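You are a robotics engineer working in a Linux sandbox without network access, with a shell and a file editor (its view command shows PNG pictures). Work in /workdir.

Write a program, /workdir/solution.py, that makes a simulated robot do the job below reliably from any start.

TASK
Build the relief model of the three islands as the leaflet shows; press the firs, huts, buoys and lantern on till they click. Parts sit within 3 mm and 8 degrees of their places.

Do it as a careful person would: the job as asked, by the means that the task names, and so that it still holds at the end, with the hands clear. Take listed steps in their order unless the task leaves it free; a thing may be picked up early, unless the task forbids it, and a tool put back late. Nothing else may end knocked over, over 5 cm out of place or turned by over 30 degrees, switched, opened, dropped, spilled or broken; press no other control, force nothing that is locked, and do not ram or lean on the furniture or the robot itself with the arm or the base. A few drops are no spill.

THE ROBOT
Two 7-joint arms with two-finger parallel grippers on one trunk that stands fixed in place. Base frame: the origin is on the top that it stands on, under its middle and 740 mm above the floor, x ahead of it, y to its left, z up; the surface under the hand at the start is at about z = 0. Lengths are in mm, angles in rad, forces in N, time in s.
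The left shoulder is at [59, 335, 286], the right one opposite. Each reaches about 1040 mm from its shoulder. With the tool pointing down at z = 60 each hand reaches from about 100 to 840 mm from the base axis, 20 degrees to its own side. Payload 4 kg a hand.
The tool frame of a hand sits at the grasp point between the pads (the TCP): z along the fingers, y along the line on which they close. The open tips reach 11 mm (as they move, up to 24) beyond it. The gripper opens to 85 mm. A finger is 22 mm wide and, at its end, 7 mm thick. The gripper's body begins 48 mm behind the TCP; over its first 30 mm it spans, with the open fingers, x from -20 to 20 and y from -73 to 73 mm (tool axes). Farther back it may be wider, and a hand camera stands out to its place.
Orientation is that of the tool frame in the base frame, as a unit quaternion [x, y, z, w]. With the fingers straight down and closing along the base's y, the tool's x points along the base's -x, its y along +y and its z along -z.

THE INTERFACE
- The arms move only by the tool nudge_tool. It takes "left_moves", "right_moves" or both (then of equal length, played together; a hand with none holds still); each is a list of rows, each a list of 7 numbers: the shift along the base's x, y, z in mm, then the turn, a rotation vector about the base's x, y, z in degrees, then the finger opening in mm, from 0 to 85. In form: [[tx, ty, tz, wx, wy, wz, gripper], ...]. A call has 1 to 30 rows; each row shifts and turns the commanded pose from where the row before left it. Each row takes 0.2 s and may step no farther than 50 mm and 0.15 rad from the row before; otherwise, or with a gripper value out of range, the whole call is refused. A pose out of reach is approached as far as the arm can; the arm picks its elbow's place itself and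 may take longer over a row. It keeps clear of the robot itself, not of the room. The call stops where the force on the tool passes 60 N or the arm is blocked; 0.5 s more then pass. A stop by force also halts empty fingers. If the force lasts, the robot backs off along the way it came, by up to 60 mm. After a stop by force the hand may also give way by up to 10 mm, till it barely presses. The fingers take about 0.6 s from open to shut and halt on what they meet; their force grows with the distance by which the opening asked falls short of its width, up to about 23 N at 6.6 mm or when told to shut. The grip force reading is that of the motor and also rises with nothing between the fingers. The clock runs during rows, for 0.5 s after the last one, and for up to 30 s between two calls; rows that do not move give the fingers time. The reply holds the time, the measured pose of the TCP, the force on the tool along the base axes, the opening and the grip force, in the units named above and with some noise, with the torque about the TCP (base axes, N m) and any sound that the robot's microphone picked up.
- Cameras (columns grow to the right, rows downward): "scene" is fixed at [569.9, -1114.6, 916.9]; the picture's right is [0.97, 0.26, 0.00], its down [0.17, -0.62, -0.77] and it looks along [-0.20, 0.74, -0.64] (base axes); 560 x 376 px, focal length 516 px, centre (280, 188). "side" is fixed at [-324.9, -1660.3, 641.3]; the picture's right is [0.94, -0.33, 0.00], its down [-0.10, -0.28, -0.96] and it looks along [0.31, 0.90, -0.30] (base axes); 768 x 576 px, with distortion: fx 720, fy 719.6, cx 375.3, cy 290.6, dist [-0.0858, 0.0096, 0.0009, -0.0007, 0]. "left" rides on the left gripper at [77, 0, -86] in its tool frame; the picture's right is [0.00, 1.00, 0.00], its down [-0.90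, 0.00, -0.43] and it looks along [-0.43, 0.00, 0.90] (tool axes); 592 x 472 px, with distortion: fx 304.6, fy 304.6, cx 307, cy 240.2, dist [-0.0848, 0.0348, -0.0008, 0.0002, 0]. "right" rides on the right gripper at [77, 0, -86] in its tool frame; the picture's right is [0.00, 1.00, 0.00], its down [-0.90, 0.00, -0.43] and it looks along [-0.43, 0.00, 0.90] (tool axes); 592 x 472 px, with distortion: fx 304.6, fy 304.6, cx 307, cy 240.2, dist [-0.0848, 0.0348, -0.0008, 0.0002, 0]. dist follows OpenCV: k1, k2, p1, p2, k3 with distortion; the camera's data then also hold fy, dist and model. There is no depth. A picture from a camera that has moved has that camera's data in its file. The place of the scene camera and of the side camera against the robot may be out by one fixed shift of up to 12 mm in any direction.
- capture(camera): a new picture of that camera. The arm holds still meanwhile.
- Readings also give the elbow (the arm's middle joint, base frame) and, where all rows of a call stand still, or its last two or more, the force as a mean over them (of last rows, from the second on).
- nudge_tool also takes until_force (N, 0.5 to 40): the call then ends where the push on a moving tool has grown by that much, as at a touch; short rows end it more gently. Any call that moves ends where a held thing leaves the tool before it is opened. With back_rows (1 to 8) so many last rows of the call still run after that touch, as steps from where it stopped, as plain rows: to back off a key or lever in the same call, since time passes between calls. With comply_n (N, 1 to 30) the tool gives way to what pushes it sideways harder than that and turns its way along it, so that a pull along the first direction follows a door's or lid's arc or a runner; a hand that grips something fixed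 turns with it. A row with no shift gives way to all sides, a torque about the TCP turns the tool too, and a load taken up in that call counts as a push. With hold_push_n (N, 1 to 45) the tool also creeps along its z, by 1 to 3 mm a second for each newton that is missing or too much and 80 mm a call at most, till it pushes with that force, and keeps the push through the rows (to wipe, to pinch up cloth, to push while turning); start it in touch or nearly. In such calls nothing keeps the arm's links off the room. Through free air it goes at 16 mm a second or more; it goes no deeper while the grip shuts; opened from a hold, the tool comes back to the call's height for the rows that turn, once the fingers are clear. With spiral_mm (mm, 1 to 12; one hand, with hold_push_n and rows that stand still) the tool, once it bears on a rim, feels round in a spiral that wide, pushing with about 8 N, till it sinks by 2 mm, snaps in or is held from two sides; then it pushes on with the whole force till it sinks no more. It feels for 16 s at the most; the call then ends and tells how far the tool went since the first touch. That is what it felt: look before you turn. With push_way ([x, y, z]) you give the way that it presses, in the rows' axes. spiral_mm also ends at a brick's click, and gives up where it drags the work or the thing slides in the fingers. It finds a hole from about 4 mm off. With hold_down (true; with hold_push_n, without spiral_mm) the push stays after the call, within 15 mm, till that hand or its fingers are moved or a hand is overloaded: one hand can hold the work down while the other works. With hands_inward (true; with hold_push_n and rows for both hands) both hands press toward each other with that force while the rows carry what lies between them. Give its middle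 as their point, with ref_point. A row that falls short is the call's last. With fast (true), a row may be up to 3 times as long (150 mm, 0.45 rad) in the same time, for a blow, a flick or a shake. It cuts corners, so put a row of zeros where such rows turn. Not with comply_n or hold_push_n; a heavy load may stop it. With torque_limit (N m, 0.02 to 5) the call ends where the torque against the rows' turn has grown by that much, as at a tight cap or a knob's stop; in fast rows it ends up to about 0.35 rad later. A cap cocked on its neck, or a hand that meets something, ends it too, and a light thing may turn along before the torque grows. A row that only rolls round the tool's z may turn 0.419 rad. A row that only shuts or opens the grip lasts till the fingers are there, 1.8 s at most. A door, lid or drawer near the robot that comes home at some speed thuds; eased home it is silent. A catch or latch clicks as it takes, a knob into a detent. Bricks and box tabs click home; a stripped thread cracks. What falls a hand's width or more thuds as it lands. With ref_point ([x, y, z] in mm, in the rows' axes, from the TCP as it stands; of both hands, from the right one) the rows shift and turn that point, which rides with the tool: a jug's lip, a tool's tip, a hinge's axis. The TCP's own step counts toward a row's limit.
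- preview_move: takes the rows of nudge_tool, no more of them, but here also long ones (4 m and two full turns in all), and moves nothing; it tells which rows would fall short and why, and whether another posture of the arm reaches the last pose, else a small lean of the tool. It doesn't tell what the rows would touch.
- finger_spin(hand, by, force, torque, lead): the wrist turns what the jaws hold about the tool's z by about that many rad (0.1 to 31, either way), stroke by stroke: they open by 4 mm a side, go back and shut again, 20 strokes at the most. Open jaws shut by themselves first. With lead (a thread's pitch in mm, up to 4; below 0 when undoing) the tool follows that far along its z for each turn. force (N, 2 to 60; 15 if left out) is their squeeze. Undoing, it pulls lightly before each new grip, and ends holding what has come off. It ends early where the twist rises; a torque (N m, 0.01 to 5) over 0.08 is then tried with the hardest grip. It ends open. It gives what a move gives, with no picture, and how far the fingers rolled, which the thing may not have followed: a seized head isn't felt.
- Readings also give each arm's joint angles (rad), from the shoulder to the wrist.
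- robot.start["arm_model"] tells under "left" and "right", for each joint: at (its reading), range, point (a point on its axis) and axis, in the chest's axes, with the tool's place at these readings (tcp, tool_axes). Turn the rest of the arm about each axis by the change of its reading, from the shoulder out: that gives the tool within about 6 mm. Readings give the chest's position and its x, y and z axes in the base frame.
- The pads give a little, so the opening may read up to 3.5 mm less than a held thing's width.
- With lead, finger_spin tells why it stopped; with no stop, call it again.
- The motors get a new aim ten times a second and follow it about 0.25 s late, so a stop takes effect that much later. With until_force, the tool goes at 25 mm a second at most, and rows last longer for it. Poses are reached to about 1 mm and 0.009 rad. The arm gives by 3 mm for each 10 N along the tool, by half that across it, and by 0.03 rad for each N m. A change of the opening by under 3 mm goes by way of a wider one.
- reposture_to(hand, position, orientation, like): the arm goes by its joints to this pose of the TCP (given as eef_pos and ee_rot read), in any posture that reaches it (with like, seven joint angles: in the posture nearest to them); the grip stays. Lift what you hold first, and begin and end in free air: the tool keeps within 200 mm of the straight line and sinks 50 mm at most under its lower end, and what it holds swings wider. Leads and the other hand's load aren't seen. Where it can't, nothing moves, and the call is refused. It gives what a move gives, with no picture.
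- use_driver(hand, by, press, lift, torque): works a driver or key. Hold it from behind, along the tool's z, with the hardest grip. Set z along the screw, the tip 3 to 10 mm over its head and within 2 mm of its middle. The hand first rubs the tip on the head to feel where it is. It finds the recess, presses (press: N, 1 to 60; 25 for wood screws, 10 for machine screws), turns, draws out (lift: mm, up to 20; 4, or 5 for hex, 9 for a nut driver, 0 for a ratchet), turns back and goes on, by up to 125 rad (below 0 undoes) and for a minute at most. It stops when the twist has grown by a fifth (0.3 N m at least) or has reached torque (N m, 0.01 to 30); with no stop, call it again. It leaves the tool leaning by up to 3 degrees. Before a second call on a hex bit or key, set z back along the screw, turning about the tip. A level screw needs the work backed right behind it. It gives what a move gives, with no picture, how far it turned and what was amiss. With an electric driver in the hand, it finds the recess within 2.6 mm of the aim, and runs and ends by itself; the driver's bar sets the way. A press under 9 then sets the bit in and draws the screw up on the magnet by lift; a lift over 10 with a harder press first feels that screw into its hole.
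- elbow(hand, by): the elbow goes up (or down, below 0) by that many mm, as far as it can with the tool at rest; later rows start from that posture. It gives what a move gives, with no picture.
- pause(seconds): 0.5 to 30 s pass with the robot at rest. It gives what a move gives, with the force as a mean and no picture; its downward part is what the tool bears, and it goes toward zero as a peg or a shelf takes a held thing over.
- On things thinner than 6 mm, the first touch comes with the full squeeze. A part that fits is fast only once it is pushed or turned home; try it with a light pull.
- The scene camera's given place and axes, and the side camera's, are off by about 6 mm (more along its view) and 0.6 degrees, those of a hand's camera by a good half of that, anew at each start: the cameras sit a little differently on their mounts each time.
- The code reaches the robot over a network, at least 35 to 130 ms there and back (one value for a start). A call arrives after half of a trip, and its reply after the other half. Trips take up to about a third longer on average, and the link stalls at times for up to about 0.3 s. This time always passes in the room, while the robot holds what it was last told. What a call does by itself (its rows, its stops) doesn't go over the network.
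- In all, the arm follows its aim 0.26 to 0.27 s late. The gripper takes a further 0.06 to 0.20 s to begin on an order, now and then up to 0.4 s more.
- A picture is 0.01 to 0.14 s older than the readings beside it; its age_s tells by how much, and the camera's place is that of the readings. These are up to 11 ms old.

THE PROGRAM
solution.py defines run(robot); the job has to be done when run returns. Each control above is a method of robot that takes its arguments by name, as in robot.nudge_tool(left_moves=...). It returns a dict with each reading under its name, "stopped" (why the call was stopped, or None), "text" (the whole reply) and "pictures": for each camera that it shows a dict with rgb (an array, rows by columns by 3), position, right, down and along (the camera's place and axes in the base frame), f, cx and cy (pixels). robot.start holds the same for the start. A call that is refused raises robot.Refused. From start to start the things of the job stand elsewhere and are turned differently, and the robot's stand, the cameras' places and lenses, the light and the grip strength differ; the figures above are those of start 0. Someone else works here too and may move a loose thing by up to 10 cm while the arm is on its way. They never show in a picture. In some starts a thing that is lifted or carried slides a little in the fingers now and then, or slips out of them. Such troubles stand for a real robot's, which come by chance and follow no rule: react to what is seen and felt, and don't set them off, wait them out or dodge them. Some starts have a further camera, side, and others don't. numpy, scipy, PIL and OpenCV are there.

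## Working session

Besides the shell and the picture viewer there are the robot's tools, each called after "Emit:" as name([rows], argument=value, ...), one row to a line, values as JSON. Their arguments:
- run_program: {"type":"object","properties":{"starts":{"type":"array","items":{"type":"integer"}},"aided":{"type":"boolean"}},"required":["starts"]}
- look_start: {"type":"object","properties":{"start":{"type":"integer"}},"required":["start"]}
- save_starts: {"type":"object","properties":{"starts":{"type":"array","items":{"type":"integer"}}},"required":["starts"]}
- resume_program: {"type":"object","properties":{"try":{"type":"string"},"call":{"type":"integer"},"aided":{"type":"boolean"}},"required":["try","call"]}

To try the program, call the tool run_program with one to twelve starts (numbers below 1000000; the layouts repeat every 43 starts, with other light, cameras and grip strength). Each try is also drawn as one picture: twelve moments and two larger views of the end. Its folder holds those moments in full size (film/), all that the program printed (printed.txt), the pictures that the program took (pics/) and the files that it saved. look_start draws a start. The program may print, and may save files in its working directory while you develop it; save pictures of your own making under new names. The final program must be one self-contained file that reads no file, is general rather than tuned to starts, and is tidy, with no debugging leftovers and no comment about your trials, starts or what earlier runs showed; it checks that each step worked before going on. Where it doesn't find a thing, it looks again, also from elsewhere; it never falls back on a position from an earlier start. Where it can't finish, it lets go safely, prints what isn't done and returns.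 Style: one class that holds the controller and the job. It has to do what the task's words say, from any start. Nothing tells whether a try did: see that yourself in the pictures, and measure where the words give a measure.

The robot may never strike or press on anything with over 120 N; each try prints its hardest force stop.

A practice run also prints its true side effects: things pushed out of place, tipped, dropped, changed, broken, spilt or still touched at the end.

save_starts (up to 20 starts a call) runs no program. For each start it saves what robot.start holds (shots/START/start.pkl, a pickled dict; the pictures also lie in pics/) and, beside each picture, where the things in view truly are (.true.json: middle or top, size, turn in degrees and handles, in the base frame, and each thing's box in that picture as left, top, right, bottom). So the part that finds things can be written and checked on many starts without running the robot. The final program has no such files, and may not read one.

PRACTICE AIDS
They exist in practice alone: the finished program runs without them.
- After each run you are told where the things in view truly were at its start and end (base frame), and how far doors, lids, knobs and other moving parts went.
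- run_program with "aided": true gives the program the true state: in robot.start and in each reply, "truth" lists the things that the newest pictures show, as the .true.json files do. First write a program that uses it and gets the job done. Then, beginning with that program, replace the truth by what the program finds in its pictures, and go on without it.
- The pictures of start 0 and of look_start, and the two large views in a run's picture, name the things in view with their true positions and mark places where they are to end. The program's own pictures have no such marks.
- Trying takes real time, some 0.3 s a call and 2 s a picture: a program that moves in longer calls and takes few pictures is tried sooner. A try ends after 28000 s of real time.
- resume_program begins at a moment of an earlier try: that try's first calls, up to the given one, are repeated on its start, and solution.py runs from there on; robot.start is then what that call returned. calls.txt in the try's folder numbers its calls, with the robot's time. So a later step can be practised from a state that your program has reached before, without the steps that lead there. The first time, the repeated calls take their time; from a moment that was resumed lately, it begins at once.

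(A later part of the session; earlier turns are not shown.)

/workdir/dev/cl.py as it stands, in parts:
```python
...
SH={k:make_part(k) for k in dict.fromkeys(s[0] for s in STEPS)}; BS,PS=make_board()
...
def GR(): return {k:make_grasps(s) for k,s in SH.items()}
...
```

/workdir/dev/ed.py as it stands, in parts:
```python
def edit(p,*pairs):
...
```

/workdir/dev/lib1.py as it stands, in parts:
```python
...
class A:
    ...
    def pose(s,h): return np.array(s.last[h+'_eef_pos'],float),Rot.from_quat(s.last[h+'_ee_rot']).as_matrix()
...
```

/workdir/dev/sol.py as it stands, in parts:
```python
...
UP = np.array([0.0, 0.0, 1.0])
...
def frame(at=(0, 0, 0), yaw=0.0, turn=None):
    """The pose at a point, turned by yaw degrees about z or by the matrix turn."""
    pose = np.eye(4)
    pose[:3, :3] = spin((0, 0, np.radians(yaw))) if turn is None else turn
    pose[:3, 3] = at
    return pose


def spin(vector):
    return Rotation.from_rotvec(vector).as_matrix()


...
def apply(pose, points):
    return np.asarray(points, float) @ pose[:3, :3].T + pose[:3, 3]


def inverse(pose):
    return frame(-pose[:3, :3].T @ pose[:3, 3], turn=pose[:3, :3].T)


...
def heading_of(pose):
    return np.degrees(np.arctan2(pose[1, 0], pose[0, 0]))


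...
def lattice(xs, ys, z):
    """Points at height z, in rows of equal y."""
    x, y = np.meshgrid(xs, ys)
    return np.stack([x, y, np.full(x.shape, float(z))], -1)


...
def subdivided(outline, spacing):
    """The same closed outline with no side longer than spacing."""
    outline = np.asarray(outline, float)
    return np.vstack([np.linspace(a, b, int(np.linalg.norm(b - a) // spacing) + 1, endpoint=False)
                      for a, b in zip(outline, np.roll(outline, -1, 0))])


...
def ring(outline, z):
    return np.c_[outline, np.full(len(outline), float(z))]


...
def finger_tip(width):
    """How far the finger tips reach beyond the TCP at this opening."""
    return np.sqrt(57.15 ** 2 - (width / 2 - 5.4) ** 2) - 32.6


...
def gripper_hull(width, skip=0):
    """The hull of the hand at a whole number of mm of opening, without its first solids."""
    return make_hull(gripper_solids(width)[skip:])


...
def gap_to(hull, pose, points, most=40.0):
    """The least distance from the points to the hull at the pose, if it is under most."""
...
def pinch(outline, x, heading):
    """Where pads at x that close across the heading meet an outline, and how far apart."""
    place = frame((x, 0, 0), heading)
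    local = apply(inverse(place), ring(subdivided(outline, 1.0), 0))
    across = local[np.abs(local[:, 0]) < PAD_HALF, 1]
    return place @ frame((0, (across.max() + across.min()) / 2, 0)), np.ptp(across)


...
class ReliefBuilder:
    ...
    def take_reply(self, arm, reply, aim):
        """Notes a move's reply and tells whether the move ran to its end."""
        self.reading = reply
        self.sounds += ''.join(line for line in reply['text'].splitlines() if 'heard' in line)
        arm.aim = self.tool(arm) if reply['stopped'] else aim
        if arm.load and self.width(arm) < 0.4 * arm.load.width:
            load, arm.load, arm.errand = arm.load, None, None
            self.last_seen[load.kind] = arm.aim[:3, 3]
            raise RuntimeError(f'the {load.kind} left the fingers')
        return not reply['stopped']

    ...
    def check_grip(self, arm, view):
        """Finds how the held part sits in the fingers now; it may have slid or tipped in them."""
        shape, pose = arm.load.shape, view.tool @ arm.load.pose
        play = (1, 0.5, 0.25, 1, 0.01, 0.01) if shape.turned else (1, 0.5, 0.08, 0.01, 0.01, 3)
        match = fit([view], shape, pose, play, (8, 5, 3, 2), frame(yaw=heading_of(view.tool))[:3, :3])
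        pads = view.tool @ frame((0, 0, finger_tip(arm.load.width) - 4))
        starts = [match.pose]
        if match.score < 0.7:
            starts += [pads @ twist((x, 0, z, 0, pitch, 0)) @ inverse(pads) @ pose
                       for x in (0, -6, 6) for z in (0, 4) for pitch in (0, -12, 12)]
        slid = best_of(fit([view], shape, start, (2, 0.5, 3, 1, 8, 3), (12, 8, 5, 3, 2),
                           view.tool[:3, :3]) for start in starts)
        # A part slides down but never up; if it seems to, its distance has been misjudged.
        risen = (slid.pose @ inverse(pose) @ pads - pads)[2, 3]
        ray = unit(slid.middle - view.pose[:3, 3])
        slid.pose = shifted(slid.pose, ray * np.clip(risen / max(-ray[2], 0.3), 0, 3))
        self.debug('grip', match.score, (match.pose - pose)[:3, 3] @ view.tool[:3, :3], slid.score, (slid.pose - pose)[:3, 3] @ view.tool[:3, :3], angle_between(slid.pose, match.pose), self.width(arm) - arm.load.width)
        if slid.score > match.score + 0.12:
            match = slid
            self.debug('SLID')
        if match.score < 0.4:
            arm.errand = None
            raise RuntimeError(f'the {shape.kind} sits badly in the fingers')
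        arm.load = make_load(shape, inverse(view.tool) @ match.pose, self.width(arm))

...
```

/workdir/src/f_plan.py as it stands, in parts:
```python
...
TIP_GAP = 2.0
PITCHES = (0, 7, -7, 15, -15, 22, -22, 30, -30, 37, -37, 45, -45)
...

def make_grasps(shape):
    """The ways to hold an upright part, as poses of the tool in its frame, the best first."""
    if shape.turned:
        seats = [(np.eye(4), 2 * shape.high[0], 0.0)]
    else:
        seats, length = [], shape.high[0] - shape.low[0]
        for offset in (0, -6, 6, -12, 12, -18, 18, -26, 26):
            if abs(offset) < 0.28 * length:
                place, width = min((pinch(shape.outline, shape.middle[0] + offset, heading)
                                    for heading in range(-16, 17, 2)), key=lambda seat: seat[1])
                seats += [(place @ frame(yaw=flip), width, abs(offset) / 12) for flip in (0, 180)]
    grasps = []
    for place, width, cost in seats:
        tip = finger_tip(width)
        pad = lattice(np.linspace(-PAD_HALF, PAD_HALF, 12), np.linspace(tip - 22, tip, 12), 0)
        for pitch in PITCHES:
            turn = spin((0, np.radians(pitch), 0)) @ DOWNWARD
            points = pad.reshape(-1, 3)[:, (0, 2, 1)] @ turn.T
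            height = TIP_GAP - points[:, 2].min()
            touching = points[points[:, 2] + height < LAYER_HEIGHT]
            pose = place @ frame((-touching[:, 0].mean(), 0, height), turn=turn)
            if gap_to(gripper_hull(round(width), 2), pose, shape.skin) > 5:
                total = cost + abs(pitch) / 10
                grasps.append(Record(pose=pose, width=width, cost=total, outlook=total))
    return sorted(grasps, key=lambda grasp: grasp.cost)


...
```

```bash
cd /workdir; cat dev/calls.py; cat dev/cl.py; cat dev/pics.py; cat dev/devrun.py
```

```text
import sys,pickle,numpy as np
def light(path):
    out=[]
    with open('/workdir/runs/'+path+'/log.pkl','rb') as f:
        while True:
            try: out.append(pickle.load(f))
            except Exception: break
    return out
def show(L,a,b,full=False):
    for n in range(a,min(b+1,len(L))):
        m,kw,rep=L[n]
        hand=kw.get('hand') or kw.get('camera') or ('left' if 'left_moves' in kw else 'right')
        if isinstance(rep,str): print(n,m,'REFUSED',rep[:200]); continue
        if m=='capture': print(n,'capture',hand); continue
        s=''
        if m=='nudge_tool':
            r=np.array(kw[hand+'_moves']); s='%dr sum %s g%.0f %s'%(len(r),np.round(r[:,:6].sum(0),0).astype(int).tolist(),r[-1,6],{k:v for k,v in kw.items() if 'moves' not in k and k!='push_way'} or '')
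        heard=[l for l in rep['text'].splitlines() if 'heard' in l]
        print(n,rep['clock'],hand[0],m[:5],s,'->',rep[hand+'_eef_pos'],'F',rep[hand+'_ft_force'],'w',rep[hand+'_width'],(rep['stopped'] or '')[:(400 if full else 70)],*heard)
if __name__=='__main__':
    show(light(sys.argv[1]),int(sys.argv[2]),int(sys.argv[3]),len(sys.argv)>4)
"""case loader: cases(run, tag) -> list of (tag,call,bytes); open_case(run,entry) -> (builder, record)"""
from vt import *
import sol,io,functools
from calls import light
SH={k:make_part(k) for k in dict.fromkeys(s[0] for s in STEPS)}; BS,PS=make_board()
@functools.lru_cache(None)
def GR(): return {k:make_grasps(s) for k,s in SH.items()}
@functools.lru_cache(2)
def LOG(run): return light(run)
def cases(run,tag=None,lo=0,hi=1e9):
    out=[]
    with open('/workdir/runs/'+run+'/cases.pkl','rb') as f:
        while True:
            try: e=pickle.load(f)
            except Exception: break
            if (tag is None or e[0]==tag) and lo<=e[1]<=hi: out.append(e)
    return out
def open_case(run,e,images=True):
    class U(pickle.Unpickler):
        def persistent_load(s,p):
            if p[0]=='shape': return SH.get(p[1],BS)
            v=Record(**p[1])
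            if images:
                rep=LOG(run)[v.n][2]; pic=rep['pictures'][v.hand]
                rgb=cv2.imdecode(pic['rgb'],1) if pic['rgb'].ndim<3 else pic['rgb']
                v.image=(rgb*v.gain).astype(np.float32); v.hidden=np.zeros(v.image.shape[:2],np.uint8); hide_fingers(v,v.tool,v.width)
            return v
    d=U(io.BytesIO(e[2])).load()
    b=sol.ReliefBuilder.__new__(sol.ReliefBuilder); vars(b).update(d.pop('state')); b.debug=lambda *a:None
    b.shapes=SH; b.board_shape,b.peg_shape=BS,PS; b.setbacks=(RuntimeError,); b.grasps=GR(); b.unknown=None
    b.bare=np.unpackbits(b.bare)[:TABLE[...,0].size].reshape(TABLE.shape[:2]).astype(bool)
    old=b.steps; b.steps=[make_step(*s) for s in STEPS]
    for s,o in zip(b.steps,old): s.done=o.done
    return b,Record(**d)
def cropv(v,pt,r,out=250):
    c=project(v,np.array(pt,float)); size=r*v.focal[0]/np.linalg.norm(v.pose[:3,3]-pt); z=out/2/size
    A=np.array([[z,0,-(c[0]-size)*z],[0,z,-(c[1]-size)*z]])
    return cv2.warpAffine(np.clip(v.image,0,255).astype(np.uint8),A,(out,out),flags=cv2.INTER_CUBIC)
import sys,cv2,numpy as np
from calls import light
def get(L,n):
    rep=L[n][2]; p=next(iter(rep['pictures'].values())); return cv2.imdecode(p['rgb'],1)
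if __name__=='__main__':
    L=light(sys.argv[1]); ims=[]
    for a in sys.argv[2:]:
        lo,_,hi=a.partition('-')
        for n in range(int(lo),int(hi or lo)+1):
            if L[n][0]=='capture':
                im=get(L,n)[...,::-1].copy(); cv2.putText(im,str(n),(5,25),0,.8,(255,255,255),2); ims.append(im)
    cols=2 if len(ims)<=4 else 3 if len(ims)<=9 else 4
    while len(ims)%cols: ims.append(ims[0]*0)
    g=np.vstack([np.hstack(ims[i:i+cols]) for i in range(0,len(ims),cols)])
    if g.shape[1]>1500: g=cv2.resize(g,None,fx=1500/g.shape[1],fy=1500/g.shape[1],interpolation=cv2.INTER_AREA)
    cv2.imwrite('/workdir/view/a.png',g)
import sys,time,pickle,builtins,os,traceback,json,io
import numpy as np
import sol
from rec import Rec,load
class P(pickle.Pickler):
    def persistent_id(s,o):
        if type(o) is sol.Record:
            if hasattr(o,'vertices'): return ('shape',getattr(o,'kind',None))
            if hasattr(o,'image'): return ('view',{k:v for k,v in vars(o).items() if k not in('image','hidden','hues')})
class Faulty(sol.ReliefBuilder):
    rate=0; todo=None; cases=None
    def dump(s,tag,**k):
        if s.cases is None: return
        d={a:v for a,v in vars(s).items() if a not in('robot','setbacks','shapes','grasps','rng','board_shape','peg_shape','cases','unknown')}
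        d['reading']={a:v for a,v in s.reading.items() if a not in('pictures','text')}; d['bare']=np.packbits(s.bare)
        f=io.BytesIO(); P(f).dump(dict(state=d,**k)); pickle.dump((tag,s.robot.n,f.getvalue()),s.cases); s.cases.flush()
    def look(s,arm,picture=None):
        v=super().look(arm,picture); v.n=0 if picture else s.robot.n; v.hand=arm.hand; v.width=s.width(arm); return v
    def num(s,step): return [i for i,x in enumerate(s.steps) if x is step][0]
    def check_grip(s,arm,view): s.dump('grip',views=[view],hand=arm.hand); return super().check_grip(arm,view)
    def confirm(s,part,view): s.dump('confirm',views=[view],part=part); return super().confirm(part,view)
    def height_seen(s,view,step): s.dump('seen',views=[view],step=s.num(step)); return super().height_seen(view,step)
    def take_stock(s,view,*a,**k): s.dump('stock',views=[view]); return super().take_stock(view,*a,**k)
    def choose(s,step): s.dump('choose',step=s.num(step)); return super().choose(step)
    def put_down(s,arm,step): s.dump('down',hand=arm.hand,step=s.num(step)); return super().put_down(arm,step)
    def travel(s,arm,goal,joints):
        try: return super().travel(arm,goal,joints)
        except s.setbacks as e: s.dump('way',hand=arm.hand,goal=goal,joints=joints,why=str(e)); raise
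    def put_on(s,arm,step):
        if not hasattr(step,'hit'):
            step.hit=1
            if s.rng.random()<s.rate: s.todo=s.rng.random()**.6
        try: super().put_on(arm,step)
        finally: s.todo=None
    def follow(s,arm,poses,**o):
        if s.todo is not None and arm.load and not o and len(poses)>4:
            k=int(s.todo*(len(poses)-2))+1; s.todo=None
            a=max(k-10,0)
            if a: super().follow(arm,poses[:a])
            way=[arm.aim,*poses[a:k+2]]
            rows=[np.r_[(b-c)[:3,3],np.degrees(sol.spin_vector(b[:3,:3]@c[:3,:3].T)),0 if i<len(way)-4 else min(arm.load.width+14,85)].tolist() for i,(c,b) in enumerate(zip(way,way[1:]))]
            ld,arm.load=arm.load,None
            s.take_reply(arm,s.robot.nudge_tool(**{arm.hand+'_moves':rows}),way[-1]); arm.load=ld
            s.debug('INJECT',arm.aim[:3,3])
            super().follow(arm,[arm.aim]*2)
        return super().follow(arm,poses,**o)
def number(start):
    for k,v in json.load(open('/workdir/dev/starts.json')).items():
        if np.abs(np.array(v)-start['left_eef_pos']).max()<.6: return int(k)
def make(r,inject):
    n=number(r.start)
    b=Faulty(r); b.rate=inject.get(n,inject.get('all',0)); b.rng=np.random.default_rng(inject.get('seed',0)*100+(n or 0)); return b
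MV,LOC=sol.make_view,sol.locate
def run(robot,inject={},resume=None):
    r=Rec(robot,load('/workdir/runs/'+resume[0]),resume[1]) if resume else Rec(robot)
    t=time.time(); c=time.process_time(); said=[]
    open('sol_used.py','w').write(open(sol.__file__).read())
    def both(*a,**k):
        builtins.print(*a,file=r.trace)
        if 'file' not in k: said.append(' '.join(map(str,a)))
    def mv(p,g): v=MV(p,g); v.gain=g; return v
    def loc(views,shape,things,spot):
        m=LOC(views,shape,things,spot); b.dump('locate',views=views,kind=shape.kind,spot=spot,pose=m.pose,score=m.score); return m
    sol.print=both; sol.make_view=mv; sol.locate=loc
    try: b=make(r,inject); b.cases=open('cases.pkl','wb'); b.build()
    except Exception:
        traceback.print_exc(file=r.trace); said.append(traceback.format_exc()[-300:])
    print(sum('Setback' in x for x in said),'setbacks;',said[-1],'real',round(time.time()-t),'cpu',round(time.process_time()-c))
```

```bash
cd /workdir/dev; cat > w1.py <<'E'
from cl import *
for k,s in SH.items():
    if s.turned: continue
    length=s.high[0]-s.low[0]
    print(k,'len %.0f'%length,'mid',s.middle.round(1))
    for offset in (-26,-18,-12,-6,0,6,12,18,26):
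        if abs(offset)<0.28*length:
            place,width=min((pinch(s.outline,s.middle[0]+offset,h) for h in range(-16,17,2)),key=lambda q:q[1])
            loc=apply(inverse(place),ring(subdivided(s.outline,0.5),0))
            def wid(x): 
                a=loc[np.abs(loc[:,0]-x)<0.6,1]; return np.ptp(a) if len(a) else 0
            st=loc[np.abs(loc[:,0])<11]
            print('   off',offset,'head %.0f'%heading_of(place),'w %.1f'%width,'profile',[round(wid(x),1) for x in (-16,-11,-5,0,5,11,16)],'contacts x %.1f %.1f'%(st[st[:,1].argmax(),0],st[st[:,1].argmin(),0]))
E
python3 w1.py; python3 calls.py 020_start16 110 131
```

```text
long sand len 172 mid [16.9  0.   5.5]
   off -26 head 10 w 51.4 profile [np.float64(48.7), np.float64(48.7), np.float64(49.3), np.float64(50.0), np.float64(50.7), np.float64(51.5), np.float64(52.4)] contacts x 10.8 10.5
   off -18 head 4 w 52.3 profile [np.float64(49.1), np.float64(49.8), np.float64(50.6), np.float64(51.3), np.float64(51.6), np.float64(52.5), np.float64(53.2)] contacts x 10.9 10.7
   off -12 head 2 w 53.2 profile [np.float64(50.1), np.float64(50.8), np.float64(51.5), np.float64(51.8), np.float64(52.5), np.float64(53.1), np.float64(53.6)] contacts x 5.9 10.5
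   off -6 head 0 w 53.4 profile [np.float64(51.2), np.float64(51.7), np.float64(52.0), np.float64(52.5), np.float64(53.0), np.float64(53.5), np.float64(54.0)] contacts x 10.9 10.9
   off 0 head -2 w 53.9 profile [np.float64(52.0), np.float64(52.2), np.float64(52.5), np.float64(53.0), np.float64(53.5), np.float64(53.7), np.float64(53.5)] contacts x 8.9 10.8
   off 6 head -6 w 53.8 profile [np.float64(53.0), np.float64(52.6), np.float64(53.2), np.float64(53.7), np.float64(53.5), np.float64(53.2), np.float64(52.3)] contacts x 0.9 -10.9
   off 12 head -6 w 53.8 profile [np.float64(52.7), np.float64(53.2), np.float64(53.7), np.float64(53.4), np.float64(53.2), np.float64(52.1), np.float64(50.8)] contacts x -5.1 -10.9
   off 18 head -6 w 53.7 profile [np.float64(53.3), np.float64(53.7), np.float64(53.4), np.float64(53.1), np.float64(52.1), np.float64(50.6), np.float64(49.5)] contacts x -10.5 -10.9
   off 26 head -6 w 53.2 profile [np.float64(53.6), np.float64(53.3), np.float64(52.5), np.float64(51.3), np.float64(50.2), np.float64(48.5), np.float64(47.3)] contacts x -10.7 -10.8
oval sand len 112 mid [-0.8  0.   5.5]
   off -26 head 4 w 49.1 profile [np.float64(45.5), np.float64(47.5), np.float64(48.4), np.float64(48.6), np.float64(48.9), np.float64(49.2), np.float64(49.5)] contacts x 10.6 10.7
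   off -18 head 2 w 49.7 profile [np.float64(48.2), np.float64(48.5), np.float64(48.8), np.float64(49.0), np.float64(49.3), np.float64(49.9), np.float64(50.7)] contacts x 10.7 10.9
   off -12 head 0 w 50.6 profile [np.float64(48.6), np.float64(48.9), np.float64(49.2), np.float64(49.5), np.float64(49.8), np.float64(50.8), np.float64(51.5)] contacts x 10.8 10.7
   off -6 head 0 w 51.5 profile [np.float64(49.0), np.float64(49.2), np.float64(49.5), np.float64(50.0), np.float64(50.8), np.float64(51.6), np.float64(51.3)] contacts x 10.7 10.6
   off 0 head -4 w 51.6 profile [np.float64(49.6), np.float64(49.9), np.float64(50.3), np.float64(51.0), np.float64(51.3), np.float64(50.7), np.float64(49.1)] contacts x 3.4 10.8
   off 6 head -6 w 51.4 profile [np.float64(50.2), np.float64(50.4), np.float64(51.2), np.float64(51.0), np.float64(50.6), np.float64(48.4), np.float64(45.6)] contacts x -3.5 -10.6
   off 12 head -6 w 51.4 profile [np.float64(50.4), np.float64(51.2), np.float64(50.9), np.float64(50.3), np.float64(48.4), np.float64(44.8), np.float64(43.3)] contacts x -9.5 -10.7
   off 18 head -8 w 50.8 profile [np.float64(51.4), np.float64(50.9), np.float64(49.7), np.float64(47.7), np.float64(44.9), np.float64(43.1), np.float64(40.0)] contacts x -10.6 -10.8
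   off 26 head -12 w 48.3 profile [np.float64(50.5), np.float64(48.6), np.float64(46.4), np.float64(44.8), np.float64(43.3), np.float64(39.4), np.float64(35.7)] contacts x -10.6 -10.8
round sand len 100 mid [1.5 0.  5.5]
   off -26 head -12 w 54.2 profile [np.float64(28.2), np.float64(34.4), np.float64(46.3), np.float64(50.4), np.float64(52.6), np.float64(54.4), np.float64(56.0)] contacts x 10.6 10.7
   off -18 head -2 w 55.8 profile [np.float64(36.3), np.float64(45.9), np.float64(51.3), np.float64(53.8), np.float64(55.7), np.float64(55.7), np.float64(55.5)] contacts x 2.9 5.6
   off -12 head -2 w 55.8 profile [np.float64(47.1), np.float64(51.3), np.float64(54.3), np.float64(55.8), np.float64(55.7), np.float64(55.5), np.float64(55.3)] contacts x -3.1 -0.4
   off -6 head -2 w 55.8 profile [np.float64(52.0), np.float64(54.3), np.float64(55.8), np.float64(55.6), np.float64(55.5), np.float64(55.0), np.float64(53.8)] contacts x -9.1 -6.4
   off 0 head -2 w 55.7 profile [np.float64(54.7), np.float64(55.8), np.float64(55.6), np.float64(55.5), np.float64(55.0), np.float64(53.4), np.float64(52.2)] contacts x -10.6 -10.9
   off 6 head -2 w 55.6 profile [np.float64(55.7), np.float64(55.6), np.float64(55.5), np.float64(54.8), np.float64(53.4), np.float64(51.9), np.float64(50.7)] contacts x -10.7 -10.6
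   off 12 head -2 w 55.4 profile [np.float64(55.6), np.float64(55.5), np.float64(54.5), np.float64(53.2), np.float64(51.9), np.float64(50.4), np.float64(49.7)] contacts x -10.7 -10.8
   off 18 head 4 w 54.0 profile [np.float64(55.4), np.float64(54.2), np.float64(52.7), np.float64(51.4), np.float64(50.5), np.float64(49.7), np.float64(48.5)] contacts x -10.8 -10.9
   off 26 head 2 w 51.9 profile [np.float64(53.5), np.float64(52.2), np.float64(50.6), np.float64(50.0), np.float64(49.2), np.float64(47.3), np.float64(43.6)] contacts x -10.8 -10.6
long meadow len 145 mid [17.7 -0.2  5.5]
   off -26 head 10 w 42.4 profile [np.float64(39.9), np.float64(40.6), np.float64(40.7), np.float64(41.3), np.float64(42.0), np.float64(42.2), np.float64(43.1)] contacts x 10.9 7.1
   off -18 head 6 w 43.1 profile [np.float64(40.4), np.float64(40.9), np.float64(41.7), np.float64(42.5), np.float64(42.5), np.float64(43.1), np.float64(43.8)] contacts x 5.9 11.0
   off -12 head 4 w 43.8 profile [np.float64(41.1), np.float64(41.8), np.float64(42.7), np.float64(42.6), np.float64(43.1), np.float64(43.9), np.float64(44.9)] contacts x 9.9 11.0
   off -6 head 0 w 44.6 profile [np.float64(42.4), np.float64(43.1), np.float64(42.8), np.float64(43.2), np.float64(43.3), np.float64(44.5), np.float64(45.0)] contacts x 2.3 -10.6
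   off 0 head -4 w 44.9 profile [np.float64(43.9), np.float64(43.4), np.float64(43.6), np.float64(43.4), np.float64(44.2), np.float64(45.0), np.float64(44.6)] contacts x 10.7 10.8
   off 6 head -6 w 45.1 profile [np.float64(43.6), np.float64(43.7), np.float64(43.5), np.float64(44.3), np.float64(45.0), np.float64(44.1), np.float64(43.2)] contacts x 5.9 10.5
   off 12 head -8 w 45.1 profile [np.float64(43.9), np.float64(43.7), np.float64(44.5), np.float64(44.9), np.float64(44.0), np.float64(42.9), np.float64(42.0)] contacts x -0.9 -2.6
   off 18 head -14 w 45.1 profile [np.float64(44.5), np.float64(44.8), np.float64(44.7), np.float64(43.7), np.float64(42.8), np.float64(41.7), np.float64(41.0)] contacts x -9.1 -10.8
   off 26 head -8 w 44.2 profile [np.float64(45.0), np.float64(44.4), np.float64(43.2), np.float64(42.3), np.float64(41.4), np.float64(39.4), np.float64(37.6)] contacts x -10.9 -10.5
oval meadow len 88 mid [0.1 0.1 5.5]
   off -18 head 4 w 38.1 profile [np.float64(34.1), np.float64(36.9), np.float64(37.2), np.float64(37.4), np.float64(37.7), np.float64(38.2), np.float64(39.1)] contacts x 10.6 10.7
   off -12 head 0 w 39.0 profile [np.float64(37.0), np.float64(37.3), np.float64(37.6), np.float64(37.8), np.float64(38.2), np.float64(39.1), np.float64(39.7)] contacts x 10.6 11.0
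   off -6 head -2 w 39.7 profile [np.float64(37.4), np.float64(37.7), np.float64(38.0), np.float64(38.4), np.float64(39.1), np.float64(39.4), np.float64(39.0)] contacts x 8.2 -10.6
   off 0 head -4 w 39.7 profile [np.float64(38.0), np.float64(38.2), np.float64(38.5), np.float64(39.4), np.float64(39.3), np.float64(38.3), np.float64(35.8)] contacts x 1.5 -10.6
   off 6 head -6 w 39.6 profile [np.float64(38.4), np.float64(38.6), np.float64(39.5), np.float64(39.1), np.float64(38.1), np.float64(35.1), np.float64(33.2)] contacts x -5.2 -11.0
   off 12 head -6 w 39.4 profile [np.float64(38.8), np.float64(39.5), np.float64(39.0), np.float64(37.7), np.float64(35.1), np.float64(32.6), np.float64(29.8)] contacts x -10.6 -11.0
   off 18 head -12 w 38.8 profile [np.float64(39.5), np.float64(39.1), np.float64(36.9), np.float64(34.9), np.float64(33.8), np.float64(30.2), np.float64(26.3)] contacts x -10.6 -10.7
round meadow len 80 mid [2.5 0.2 5.5]
   off -18 head -2 w 46.6 profile [np.float64(23.5), np.float64(29.0), np.float64(39.0), np.float64(43.5), np.float64(45.7), np.float64(46.6), np.float64(46.5)] contacts x 10.9 8.0
   off -12 head -2 w 46.6 profile [np.float64(29.8), np.float64(39.0), np.float64(44.2), np.float64(46.2), np.float64(46.6), np.float64(46.5), np.float64(46.1)] contacts x 7.3 2.0
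   off -6 head -2 w 46.6 profile [np.float64(40.0), np.float64(44.2), np.float64(46.5), np.float64(46.6), np.float64(46.5), np.float64(45.8), np.float64(44.5)] contacts x 1.3 -4.0
   off 0 head -2 w 46.6 profile [np.float64(44.8), np.float64(46.5), np.float64(46.6), np.float64(46.4), np.float64(45.8), np.float64(44.3), np.float64(42.9)] contacts x -4.7 -10.0
   off 6 head -2 w 46.5 profile [np.float64(46.6), np.float64(46.6), np.float64(46.4), np.float64(45.6), np.float64(44.3), np.float64(42.6), np.float64(41.7)] contacts x -10.7 -10.6
   off 12 head -2 w 46.4 profile [np.float64(46.5), np.float64(46.4), np.float64(45.3), np.float64(44.0), np.float64(42.6), np.float64(41.6), np.float64(39.3)] contacts x -10.8 -10.7
   off 18 head 4 w 44.8 profile [np.float64(46.3), np.float64(45.0), np.float64(43.5), np.float64(42.3), np.float64(41.6), np.float64(39.5), np.float64(36.5)] contacts x -10.9 -10.7
round rock len 62 mid [3.5 0.1 5.5]
   off -12 head -4 w 37.9 profile [np.float64(17.0), np.float64(22.2), np.float64(32.4), np.float64(36.2), np.float64(37.6), np.float64(37.6), np.float64(36.8)] contacts x 10.6 7.2
   off -6 head -4 w 37.9 profile [np.float64(23.0), np.float64(32.4), np.float64(36.6), np.float64(37.7), np.float64(37.6), np.float64(36.5), np.float64(35.1)] contacts x 10.7 1.2
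   off 0 head -4 w 37.9 profile [np.float64(33.5), np.float64(36.6), np.float64(37.9), np.float64(37.6), np.float64(36.5), np.float64(34.8), np.float64(33.5)] contacts x 10.7 -4.8
   off 6 head -2 w 37.8 profile [np.float64(36.9), np.float64(37.9), np.float64(37.5), np.float64(36.0), np.float64(34.7), np.float64(33.0), np.float64(31.9)] contacts x -10.7 -10.9
   off 12 head 4 w 37.0 profile [np.float64(38.1), np.float64(37.3), np.float64(35.6), np.float64(34.2), np.float64(33.2), np.float64(32.4), np.float64(26.8)] contacts x -10.7 -10.5
long forest len 93 mid [ 0.8 -0.1  5.5]
   off -18 head 10 w 36.3 profile [np.float64(31.8), np.float64(33.6), np.float64(33.9), np.float64(34.1), np.float64(35.1), np.float64(36.7), np.float64(38.1)] contacts x 10.7 10.9
   off -12 head 4 w 37.3 profile [np.float64(33.5), np.float64(33.6), np.float64(34.5), np.float64(35.7), np.float64(36.6), np.float64(37.5), np.float64(38.4)] contacts x 4.3 10.8
   off -6 head 0 w 38.2 profile [np.float64(34.2), np.float64(34.9), np.float64(36.5), np.float64(36.7), np.float64(37.3), np.float64(38.0), np.float64(38.4)] contacts x 6.7 -11.0
   off 0 head -2 w 38.5 profile [np.float64(35.6), np.float64(36.9), np.float64(36.8), np.float64(37.4), np.float64(37.9), np.float64(38.3), np.float64(36.5)] contacts x -0.0 11.0
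   off 6 head -6 w 38.3 profile [np.float64(37.5), np.float64(37.3), np.float64(37.5), np.float64(37.9), np.float64(37.8), np.float64(35.6), np.float64(33.6)] contacts x 3.5 10.7
   off 12 head -8 w 38.1 profile [np.float64(37.5), np.float64(37.5), np.float64(38.0), np.float64(37.1), np.float64(35.2), np.float64(33.3), np.float64(31.7)] contacts x -3.1 -10.9
   off 18 head -8 w 38.1 profile [np.float64(37.6), np.float64(38.0), np.float64(36.7), np.float64(34.9), np.float64(33.3), np.float64(31.3), np.float64(25.7)] contacts x -9.1 -10.9
long hilltop len 72 mid [ 0.1 -0.   5.5]
   off -18 head 10 w 27.7 profile [np.float64(13.1), np.float64(23.2), np.float64(26.4), np.float64(26.6), np.float64(26.9), np.float64(27.9), np.float64(29.2)] contacts x -5.8 10.6
   off -12 head 4 w 29.0 profile [np.float64(23.6), np.float64(26.1), np.float64(26.3), np.float64(27.4), np.float64(27.9), np.float64(28.9), np.float64(29.7)] contacts x 7.9 -0.4
   off -6 head 2 w 29.9 profile [np.float64(26.2), np.float64(26.4), np.float64(27.6), np.float64(28.2), np.float64(28.8), np.float64(29.2), np.float64(28.5)] contacts x 8.1 10.7
   off 0 head -2 w 30.3 profile [np.float64(27.0), np.float64(28.1), np.float64(28.6), np.float64(29.0), np.float64(28.7), np.float64(27.9), np.float64(26.5)] contacts x 1.1 10.6
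   off 6 head -8 w 29.8 profile [np.float64(29.1), np.float64(28.9), np.float64(28.9), np.float64(28.0), np.float64(27.3), np.float64(26.0), np.float64(23.2)] contacts x -6.5 -10.9
   off 12 head -10 w 28.7 profile [np.float64(29.2), np.float64(28.9), np.float64(27.8), np.float64(27.2), np.float64(26.3), np.float64(22.7), np.float64(17.6)] contacts x -11.0 -10.5
   off 18 head -10 w 27.6 profile [np.float64(28.7), np.float64(27.8), np.float64(27.0), np.float64(25.9), np.float64(22.7), np.float64(16.3), np.float64(8.8)] contacts x -10.9 -1.8
purple boat len 46 mid [ 3.4  0.  10. ]
   off -12 head 0 w 17.8 profile [0, np.float64(14.4), np.float64(16.4), np.float64(17.8), np.float64(17.8), np.float64(17.8), np.float64(17.8)] contacts x 10.8 -0.3
   off -6 head 0 w 17.8 profile [np.float64(14.9), np.float64(16.4), np.float64(17.8), np.float64(17.8), np.float64(17.8), np.float64(17.8), np.float64(14.5)] contacts x 10.7 -6.3
   off 0 head 0 w 17.8 profile [np.float64(16.7), np.float64(17.8), np.float64(17.8), np.float64(17.8), np.float64(17.8), np.float64(13.8), np.float64(9.8)] contacts x 5.7 -10.9
   off 6 head 0 w 17.8 profile [np.float64(17.8), np.float64(17.8), np.float64(17.8), np.float64(17.8), np.float64(13.8), np.float64(8.3), np.float64(1.7)] contacts x -0.3 -10.6
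   off 12 head 0 w 17.8 profile [np.float64(17.8), np.float64(17.8), np.float64(17.1), np.float64(13.1), np.float64(8.3), np.float64(0.6), 0] contacts x -6.3 -10.7
orange boat len 46 mid [ 3.4  0.  10. ]
   off -12 head 0 w 17.8 profile [0, np.float64(14.4), np.float64(16.4), np.float64(17.8), np.float64(17.8), np.float64(17.8), np.float64(17.8)] contacts x 10.8 -0.3
   off -6 head 0 w 17.8 profile [np.float64(14.9), np.float64(16.4), np.float64(17.8), np.float64(17.8), np.float64(17.8), np.float64(17.8), np.float64(14.5)] contacts x 10.7 -6.3
   off 0 head 0 w 17.8 profile [np.float64(16.7), np.float64(17.8), np.float64(17.8), np.float64(17.8), np.float64(17.8), np.float64(13.8), np.float64(9.8)] contacts x 5.7 -10.9
   off 6 head 0 w 17.8 profile [np.float64(17.8), np.float64(17.8), np.float64(17.8), np.float64(17.8), np.float64(13.8), np.float64(8.3), np.float64(1.7)] contacts x -0.3 -10.6
   off 12 head 0 w 17.8 profile [np.float64(17.8), np.float64(17.8), np.float64(17.1), np.float64(13.1), np.float64(8.3), np.float64(0.6), 0] contacts x -6.3 -10.7
110 capture left
111 282.7 l nudge 2r sum [0, 0, 0, 0, 0, 0] g61  -> [284.6, 78.0, 133.8] F [0.2, 0.4, -0.2] w 61.4 
112 290.0 l repos  -> [232.8, 22.2, 143.9] F [0.0, -0.2, -0.5] w 61.4 
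113 296.7 l repos  -> [180.3, -1.5, 101.6] F [0.4, -0.4, 0.1] w 61.4 
114 capture left
115 298.6 l repos  -> [181.3, -0.9, 41.2] F [-0.5, -1.1, 0.2] w 61.4 
116 301.1 l nudge 9r sum [0, 0, -15, 0, 0, 0] g61 {'until_force': 4} -> [180.4, -1.3, 26.3] F [0.4, 0.0, -0.1] w 61.4 
117 303.1 l nudge 2r sum [0, 0, 0, 0, 0, 0] g0  -> [180.5, -1.6, 27.1] F [-0.6, 0.0, 2.5] w 43.8 
118 305.5 l nudge 9r sum [0, 0, 12, 0, 0, 0] g0 {'until_force': 10} -> [181.9, -1.4, 37.2] F [-0.2, 0.5, 0.6] w 0.0 stopped in row 9 (left hand): the held thing left the tool; the comman
119 307.4 l nudge 2r sum [0, 0, 0, 0, 0, 0] g9  -> [182.1, -1.5, 37.5] F [0.3, -0.4, 0.8] w 9.9 
120 312.6 l nudge 23r sum [0, 0, 75, 0, 0, 0] g9 {'until_force': 10} -> [181.5, -1.7, 111.8] F [-0.1, -0.2, -0.4] w 9.9 
121 314.4 l nudge 2r sum [0, 0, 0, 0, 0, 0] g85  -> [181.5, -1.7, 111.7] F [-0.3, -0.6, -0.1] w 85.2 
122 317.3 l repos  -> [194.1, 5.1, 227.4] F [0.3, -0.3, -0.6] w 85.2 
123 capture left
124 323.6 l nudge 2r sum [0, 0, 0, 0, 0, 0] g61  -> [194.1, 5.0, 227.3] F [0.0, 0.6, 0.0] w 61.2 
125 326.7 l repos  -> [176.6, 6.7, 100.9] F [0.1, -0.1, 0.2] w 61.2 
126 capture left
127 328.5 l repos  -> [177.2, 6.8, 41.2] F [0.3, 0.0, 0.2] w 61.2 
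128 331.0 l nudge 9r sum [0, 0, -15, 0, 0, 0] g61 {'until_force': 4} -> [177.2, 6.8, 26.9] F [0.5, -0.2, 0.5] w 61.2 
129 332.9 l nudge 2r sum [0, 0, 0, 0, 0, 0] g0  -> [177.5, 6.6, 27.3] F [-0.2, 0.4, 3.1] w 43.1 
130 335.1 l nudge 9r sum [0, 0, 12, 0, 0, 0] g0 {'until_force': 10} -> [180.5, 2.9, 40.8] F [2.0, -5.0, 12.9] w 20.3 stopped in row 7 (left hand): the force on the tool changed by as much
131 340.0 l nudge 19r sum [166, -89, 112, -1, -3, -48] g0  -> [176.3, 6.7, 38.9] F [0.6, -0.3, 0.0] w 0.0 stopped in row 3 (left hand): the held thing left the tool; the comman
```

```bash
cd /workdir/dev; cat > w2.py <<'E'
from cl import *
import glob,re,collections
def bite(s,pose,width,give=0.5):
    tip=finger_tip(width)
    pad=lattice(np.linspace(-11,11,23),np.linspace(tip-22,tip,23),0).reshape(-1,3)[:,(0,2,1)]
    P=apply(pose,pad); top=12 if 'boat' in s.kind else 11
    P=P[P[:,2]<top]
    ax=np.cross(pose[:3,1],UP); o=ring(subdivided(s.outline,.5),0)
    ox=(o-pose[:3,3])@ax; oy=(o-pose[:3,3])@pose[:3,1]; px=(P-pose[:3,3])@ax
    out=[]
    for side in (1,-1):
        y=np.array([np.max(side*oy[np.abs(ox-x)<.6],initial=-99) for x in px])
        out.append((top-P[y>y.max()-give,2]).max())
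    return out
if __name__=='__main__':
  st=collections.defaultdict(lambda:[0,0,0])
  for f in sorted(glob.glob('/workdir/runs/020_*/trace.txt')+glob.glob('/workdir/runs/019_*/trace.txt')):
    kind=None; cur=None
    for l in open(f):
        m=re.match(r'\s+STEP (.*?) [\d.]+ \d+',l)
        if m: kind=m[1]; cur=None
        m=re.match(r'\s+plan (\w+) (\w+) ([\d.]+) \[(.*?)\] ([\d.]+) ([\d.]+)',l)
        if m:
            cur=(kind,tuple(float(x) for x in m[4].split()),round(float(m[6]))); st[cur][0]+=1
        if cur and ('left the fingers' in l or 'sits badly' in l): st[cur][1]+=1
        if cur and 'SLID' in l: st[cur][2]+=1
  for k,v in sorted(st.items()):
    s=SH[k[0]]
    if s.turned: continue
    gs=[g for g in GR()[k[0]] if np.abs(g.pose[:3,3]-k[1]).max()<.11]
    print(k,v,np.round(bite(s,gs[0].pose,gs[0].width),1) if gs else '')
E
python3 w2.py
```

```text
('long forest', (-14.6, 0.0, 27.1), 15) [1, 0, 0] [6.2 3.8]
('long forest', (-11.3, 0.3, 25.0), 0) [1, 0, 0] [9. 9.]
('long forest', (0.8, 0.6, 24.8), 0) [15, 0, 2] [9. 9.]
('long forest', (4.1, 0.4, 26.9), 15) [1, 0, 0] [9. 9.]
('long forest', (5.5, 0.4, 27.3), 22) [1, 0, 1] [9. 9.]
('long forest', (6.0, 0.4, 27.3), 30) [1, 0, 0] [9. 9.]
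('long forest', (6.8, 0.5, 24.9), 0) [1, 0, 1] [9. 9.]
('long hilltop', (-17.6, -1.4, 25.9), 0) [1, 1, 0] [9. 9.]
('long hilltop', (-4.9, 0.7, 28.1), 22) [1, 0, 0] [8.3 2.3]
('long hilltop', (-1.7, 0.5, 26.9), 7) [1, 0, 0] [8.3 6.7]
('long hilltop', (0.1, 0.5, 25.7), 0) [15, 0, 0] [9. 9.]
('long hilltop', (9.6, -0.5, 27.8), 15) [1, 0, 0] [5.9 3.6]
('long hilltop', (15.5, -1.8, 27.9), 15) [1, 0, 0] [4.3 4.1]
('long meadow', (17.8, 1.3, 23.9), 0) [20, 0, 3] [9. 9.]
('long meadow', (23.8, 1.1, 23.9), 0) [1, 0, 0] [9. 9.]
('long sand', (-7.9, 0.4, 24.4), 45) [1, 0, 0] [8.3 9. ]
('long sand', (4.3, 1.3, 24.2), 45) [1, 0, 0] [9.  5.5]
('long sand', (7.1, 1.3, 25.1), 22) [1, 0, 0] [8.3 2.6]
('long sand', (8.2, 1.3, 24.6), 15) [1, 0, 0] [8.  4.6]
('long sand', (10.9, 1.3, 22.4), 0) [1, 0, 1] [9. 9.]
('long sand', (12.6, 1.5, 25.1), 30) [1, 0, 1] [9.  4.5]
('long sand', (17.0, 1.4, 22.3), 0) [12, 1, 0] [9. 9.]
('long sand', (18.4, 1.3, 23.5), 7) [1, 0, 1] [9. 9.]
('long sand', (19.7, 1.3, 24.5), 15) [1, 0, 0] [9. 9.]
('long sand', (22.3, 1.2, 24.9), 37) [1, 0, 0] [9. 9.]
('long sand', (23.1, 1.3, 22.3), 0) [1, 0, 0] [9. 9.]
('long sand', (35.6, 0.0, 24.2), 45) [1, 0, 1] [9. 9.]
('orange boat', (-15.0, 0.0, 28.7), 30) [1, 0, 0] 
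('orange boat', (-14.0, 0.0, 28.8), 22) [2, 0, 0] [8.9 8.9]
('orange boat', (-3.0, 0.0, 28.7), 30) [1, 0, 1] 
('orange boat', (-2.0, 0.0, 28.8), 22) [2, 0, 0] [10. 10.]
('orange boat', (-0.8, 0.0, 28.5), 15) [3, 0, 0] 
('orange boat', (-0.4, 0.0, 28.5), 15) [1, 0, 0] [10. 10.]
('orange boat', (1.0, -0.4, 28.7), 15) [1, 0, 0] 
('orange boat', (3.0, 0.0, 26.4), 0) [4, 0, 1] 
('orange boat', (3.4, -1.8, 25.9), 15) [1, 0, 0] 
('orange boat', (3.4, 0.0, 26.4), 0) [7, 0, 0] [10. 10.]
('orange boat', (5.3, -0.0, 27.6), 7) [1, 0, 0] [9.6 9.6]
('orange boat', (6.8, 0.0, 28.5), 15) [2, 0, 1] 
('orange boat', (9.0, -0.0, 28.7), 30) [1, 0, 0] 
('orange boat', (9.4, -0.0, 28.7), 30) [1, 0, 0] [10. 10.]
('orange boat', (18.8, -0.0, 28.5), 15) [1, 0, 1] 
('orange boat', (19.1, -0.0, 28.5), 15) [1, 0, 0] [6.4 6.4]
('oval meadow', (-11.1, 0.9, 27.2), 30) [1, 0, 0] [5.  8.1]
('oval meadow', (-7.6, 0.8, 25.9), 7) [1, 0, 0] [7.4 9. ]
('oval meadow', (-4.6, 0.9, 27.2), 22) [1, 0, 0] [7.1 9. ]
('oval meadow', (-3.2, 0.8, 26.8), 15) [3, 0, 0] [7.4 9. ]
('oval meadow', (-1.6, 0.7, 25.9), 7) [1, 0, 0] [8. 9.]
('oval meadow', (0.1, 0.6, 24.7), 0) [13, 1, 1] [9. 9.]
('oval meadow', (1.0, 0.6, 23.9), 3) [1, 0, 0] 
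('oval meadow', (8.3, 0.0, 25.8), 45) [1, 0, 0] [9. 9.]
('oval meadow', (14.2, -1.9, 26.9), 15) [1, 1, 1] [6.1 9. ]
('oval sand', (-26.8, -0.4, 23.2), 0) [1, 0, 0] [9. 9.]
('oval sand', (-15.7, 0.7, 25.1), 15) [1, 0, 0] [5.6 7.1]
('oval sand', (-6.8, 0.5, 22.8), 0) [1, 0, 0] [9. 9.]
('oval sand', (-3.6, 1.0, 24.9), 15) [2, 0, 0] [7.2 9. ]
('oval sand', (-2.2, 0.9, 24.0), 7) [2, 0, 0] [7.9 9. ]
('oval sand', (-0.7, 0.8, 22.8), 0) [13, 0, 1] [9. 9.]
('oval sand', (0.1, 0.5, 24.5), 45) [1, 0, 0] [9.  4.8]
('oval sand', (24.3, -4.3, 23.4), 0) [1, 0, 0] [9. 9.]
('purple boat', (-14.0, 0.0, 28.8), 22) [3, 0, 0] [8.9 8.9]
('purple boat', (-9.0, 0.0, 28.7), 30) [2, 0, 0] 
('purple boat', (3.4, 0.0, 26.4), 0) [3, 0, 0] [10. 10.]
('purple boat', (8.7, -0.0, 28.8), 22) [5, 0, 0] [10. 10.]
('purple boat', (9.0, -0.0, 28.7), 30) [1, 0, 0] 
('purple boat', (9.4, -0.0, 28.7), 30) [1, 0, 0] [10. 10.]
('purple boat', (15.0, 0.0, 28.7), 30) [1, 0, 1] 
('purple boat', (18.8, -0.0, 28.5), 15) [5, 0, 0] 
('purple boat', (19.1, 0.0, 28.5), 15) [1, 0, 0] [6.4 6.4]
('round meadow', (-15.5, 0.5, 23.7), 0) [10, 1, 0] [9. 9.]
('round meadow', (-12.5, 0.4, 25.8), 15) [2, 0, 0] [8.2 6.7]
('round meadow', (-7.8, 0.2, 26.2), 22) [1, 0, 0] [9.  8.6]
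('round meadow', (-6.5, 0.2, 25.8), 15) [4, 1, 1] [9.  8.2]
('round meadow', (-2.8, 0.1, 25.9), 15) [1, 0, 0] 
('round meadow', (5.4, -0.7, 21.6), 11) [1, 0, 0] 
('round meadow', (7.5, -0.3, 26.3), 30) [1, 0, 0] [9. 9.]
('round meadow', (13.1, -0.5, 26.3), 30) [1, 0, 0] [9. 6.]
('round meadow', (18.8, -0.7, 26.3), 22) [5, 5, 0] [9.  3.4]
('round meadow', (19.5, -0.7, 26.3), 30) [3, 1, 1] [9.  2.5]
('round meadow', (24.8, 1.5, 26.5), 22) [34, 34, 0] [2.3 2.3]
('round meadow', (25.2, 1.5, 26.5), 30) [1, 0, 0] [2.5 2.5]
('round rock', (-4.9, 0.3, 26.0), 45) [1, 0, 1] [9. 9.]
('round rock', (0.1, -0.1, 27.0), 15) [1, 0, 0] [9. 9.]
('round rock', (3.4, 5.7, 23.3), 30) [1, 0, 0] 
('round rock', (3.5, -0.3, 24.9), 0) [15, 0, 1] [9. 9.]
('round rock', (5.2, -0.5, 26.1), 7) [1, 0, 0] [9.  7.9]
('round rock', (9.1, -0.7, 27.4), 30) [1, 0, 0] [9.  7.5]
('round rock', (10.1, 0.5, 27.4), 30) [1, 0, 0] [6.4 6.4]
('round rock', (16.4, -0.6, 26.9), 37) [1, 0, 0] [9.  4.8]
('round sand', (-27.9, 4.5, 25.1), 30) [1, 1, 0] [1.5 2. ]
('round sand', (-8.1, 0.1, 24.6), 22) [1, 0, 0] [9. 9.]
('round sand', (-7.0, 0.1, 24.1), 15) [6, 0, 0] [9. 9.]
('round sand', (-2.2, -0.1, 24.8), 30) [1, 0, 0] [9. 9.]
('round sand', (-2.1, -0.1, 24.6), 22) [2, 0, 0] [9. 9.]
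('round sand', (-1.1, -0.2, 24.1), 15) [1, 0, 0] [9. 9.]
('round sand', (1.5, -0.3, 21.9), 0) [1, 0, 0] [9. 9.]
('round sand', (1.9, -0.2, 23.9), 45) [1, 0, 1] [9. 9.]
('round sand', (3.9, -0.4, 24.6), 22) [1, 0, 0] [9. 9.]
('round sand', (7.9, -0.5, 23.9), 45) [1, 0, 0] [9. 9.]
('round sand', (12.7, -0.7, 24.6), 37) [2, 0, 2] [9.  6.6]
('round sand', (17.7, -0.9, 24.8), 30) [1, 0, 0] [9. 3.]
('round sand', (30.3, 1.3, 24.9), 15) [10, 1, 0] [4.9 4.1]
```

```bash
cd /workdir/dev; python3 - <<'E'
from ed import edit
edit('f_plan.py',
('def make_grasps(shape):','''def bite(outline, place, pad):
    """How far down its sides a part is gripped, by pads with these points in the frame place."""
    x, y, _ = apply(inverse(place), ring(subdivided(outline, 1.0), 0)).T
    fronts = [np.where(np.abs(x - pad[:, :1]) < 0.6, side * y, -1e3).max(1) for side in (1, -1)]
    return LAYER_HEIGHT - max(pad[front > front.max() - 0.5, 2].min() for front in fronts)


def make_grasps(shape):'''),
('        pad = lattice(np.linspace(-PAD_HALF','    return sorted(grasps, key=lambda grasp: grasp.cost)','''        pad = lattice(np.linspace(-PAD_HALF, PAD_HALF, 23), np.linspace(tip - 22, tip, 23), 0)
        for pitch in PITCHES:
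            turn = spin((0, np.radians(pitch), 0)) @ DOWNWARD
            points = pad.reshape(-1, 3)[:, (0, 2, 1)] @ turn.T
            tcp = (TIP_GAP - points[:, 2].min()) * UP
            touching = points[(points + tcp)[:, 2] < LAYER_HEIGHT]
            tcp[0] = -touching[:, 0].mean()
            pose, depth = place @ frame(tcp, turn=turn), bite(shape.outline, place, touching + tcp)
            if depth > 4 and gap_to(gripper_hull(round(width), 2), pose, shape.skin) > 5:
                total = cost + abs(pitch) / 10 + max(7 - depth, 0) / 3
                grasps.append(Record(pose=pose, width=width, cost=total, outlook=total))
'''))
E
cat ed.py; sed -n 20,60p ../src/f_plan.py; cat seat1.py
```

```text
def edit(p,*pairs):
    p='/workdir/src/'+p; s=open(p).read()
    for x in pairs:
        if len(x)==2:
            a,b=x; assert s.count(a)==1,(s.count(a),a); s=s.replace(a,b)
        else:
            a,e,b=x; assert s.count(a)==1,(s.count(a),a); i=s.index(a); j=s.index(e,i) if e else len(s); s=s[:i]+b+s[j:]
    open(p,'w').write(s)
    return place @ frame((0, (across.max() + across.min()) / 2, 0)), np.ptp(across)


def bite(outline, place, pad):
    """How far down its sides a part is gripped, by pads with these points in the frame place."""
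    x, y, _ = apply(inverse(place), ring(subdivided(outline, 1.0), 0)).T
    fronts = [np.where(np.abs(x - pad[:, :1]) < 0.6, side * y, -1e3).max(1) for side in (1, -1)]
    return LAYER_HEIGHT - max(pad[front > front.max() - 0.5, 2].min() for front in fronts)


def make_grasps(shape):
    """The ways to hold an upright part, as poses of the tool in its frame, the best first."""
    if shape.turned:
        seats = [(np.eye(4), 2 * shape.high[0], 0.0)]
    else:
        seats, length = [], shape.high[0] - shape.low[0]
        for offset in (0, -6, 6, -12, 12, -18, 18, -26, 26):
            if abs(offset) < 0.28 * length:
                place, width = min((pinch(shape.outline, shape.middle[0] + offset, heading)
                                    for heading in range(-16, 17, 2)), key=lambda seat: seat[1])
                seats += [(place @ frame(yaw=flip), width, abs(offset) / 12) for flip in (0, 180)]
    grasps = []
    for place, width, cost in seats:
        tip = finger_tip(width)
        pad = lattice(np.linspace(-PAD_HALF, PAD_HALF, 23), np.linspace(tip - 22, tip, 23), 0)
        for pitch in PITCHES:
            turn = spin((0, np.radians(pitch), 0)) @ DOWNWARD
            points = pad.reshape(-1, 3)[:, (0, 2, 1)] @ turn.T
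            tcp = (TIP_GAP - points[:, 2].min()) * UP
            touching = points[(points + tcp)[:, 2] < LAYER_HEIGHT]
            tcp[0] = -touching[:, 0].mean()
            pose, depth = place @ frame(tcp, turn=turn), bite(shape.outline, place, touching + tcp)
            if depth > 4 and gap_to(gripper_hull(round(width), 2), pose, shape.skin) > 5:
                total = cost + abs(pitch) / 10 + max(7 - depth, 0) / 3
                grasps.append(Record(pose=pose, width=width, cost=total, outlook=total))
    return sorted(grasps, key=lambda grasp: grasp.cost)


def pad_seats(points, size):
    """Where pads that close along y hold a cloud of points firmly.

from cl import *
import sys
if len(sys.argv)>1: sol.PITCHES=eval(sys.argv[1])
run='019_start15'
b,d=open_case(run,cases(run,'choose',539)[0]); b.parts=[]; b.bare[:]=True; b.bare[:,TABLE[0,:,0]>760]=False; b.unknown=np.zeros((0,3))
for n in eval(sys.argv[2]):
    st,T=start(n); x=[x for x in T if 'board' in x['name']][0]
    b.board=frame((*x['centre'][:2],0),x['yaw']); out=[]
    for s in b.steps: s.done=False
    t=time.time()
    for s in b.steps:
        S=list(islice(b.seaters(s),3))
        if len(S)<3 or S[0][1].cost>1.6: out.append('%s:%d(%s)'%(s.kind,len(S),S and '%s%.0f'%(S[0][0].hand[0],180-tilt_of(S[0][1].pose))))
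        s.done=True
    print(n,x['centre'][:2],x['yaw'],*out)
```

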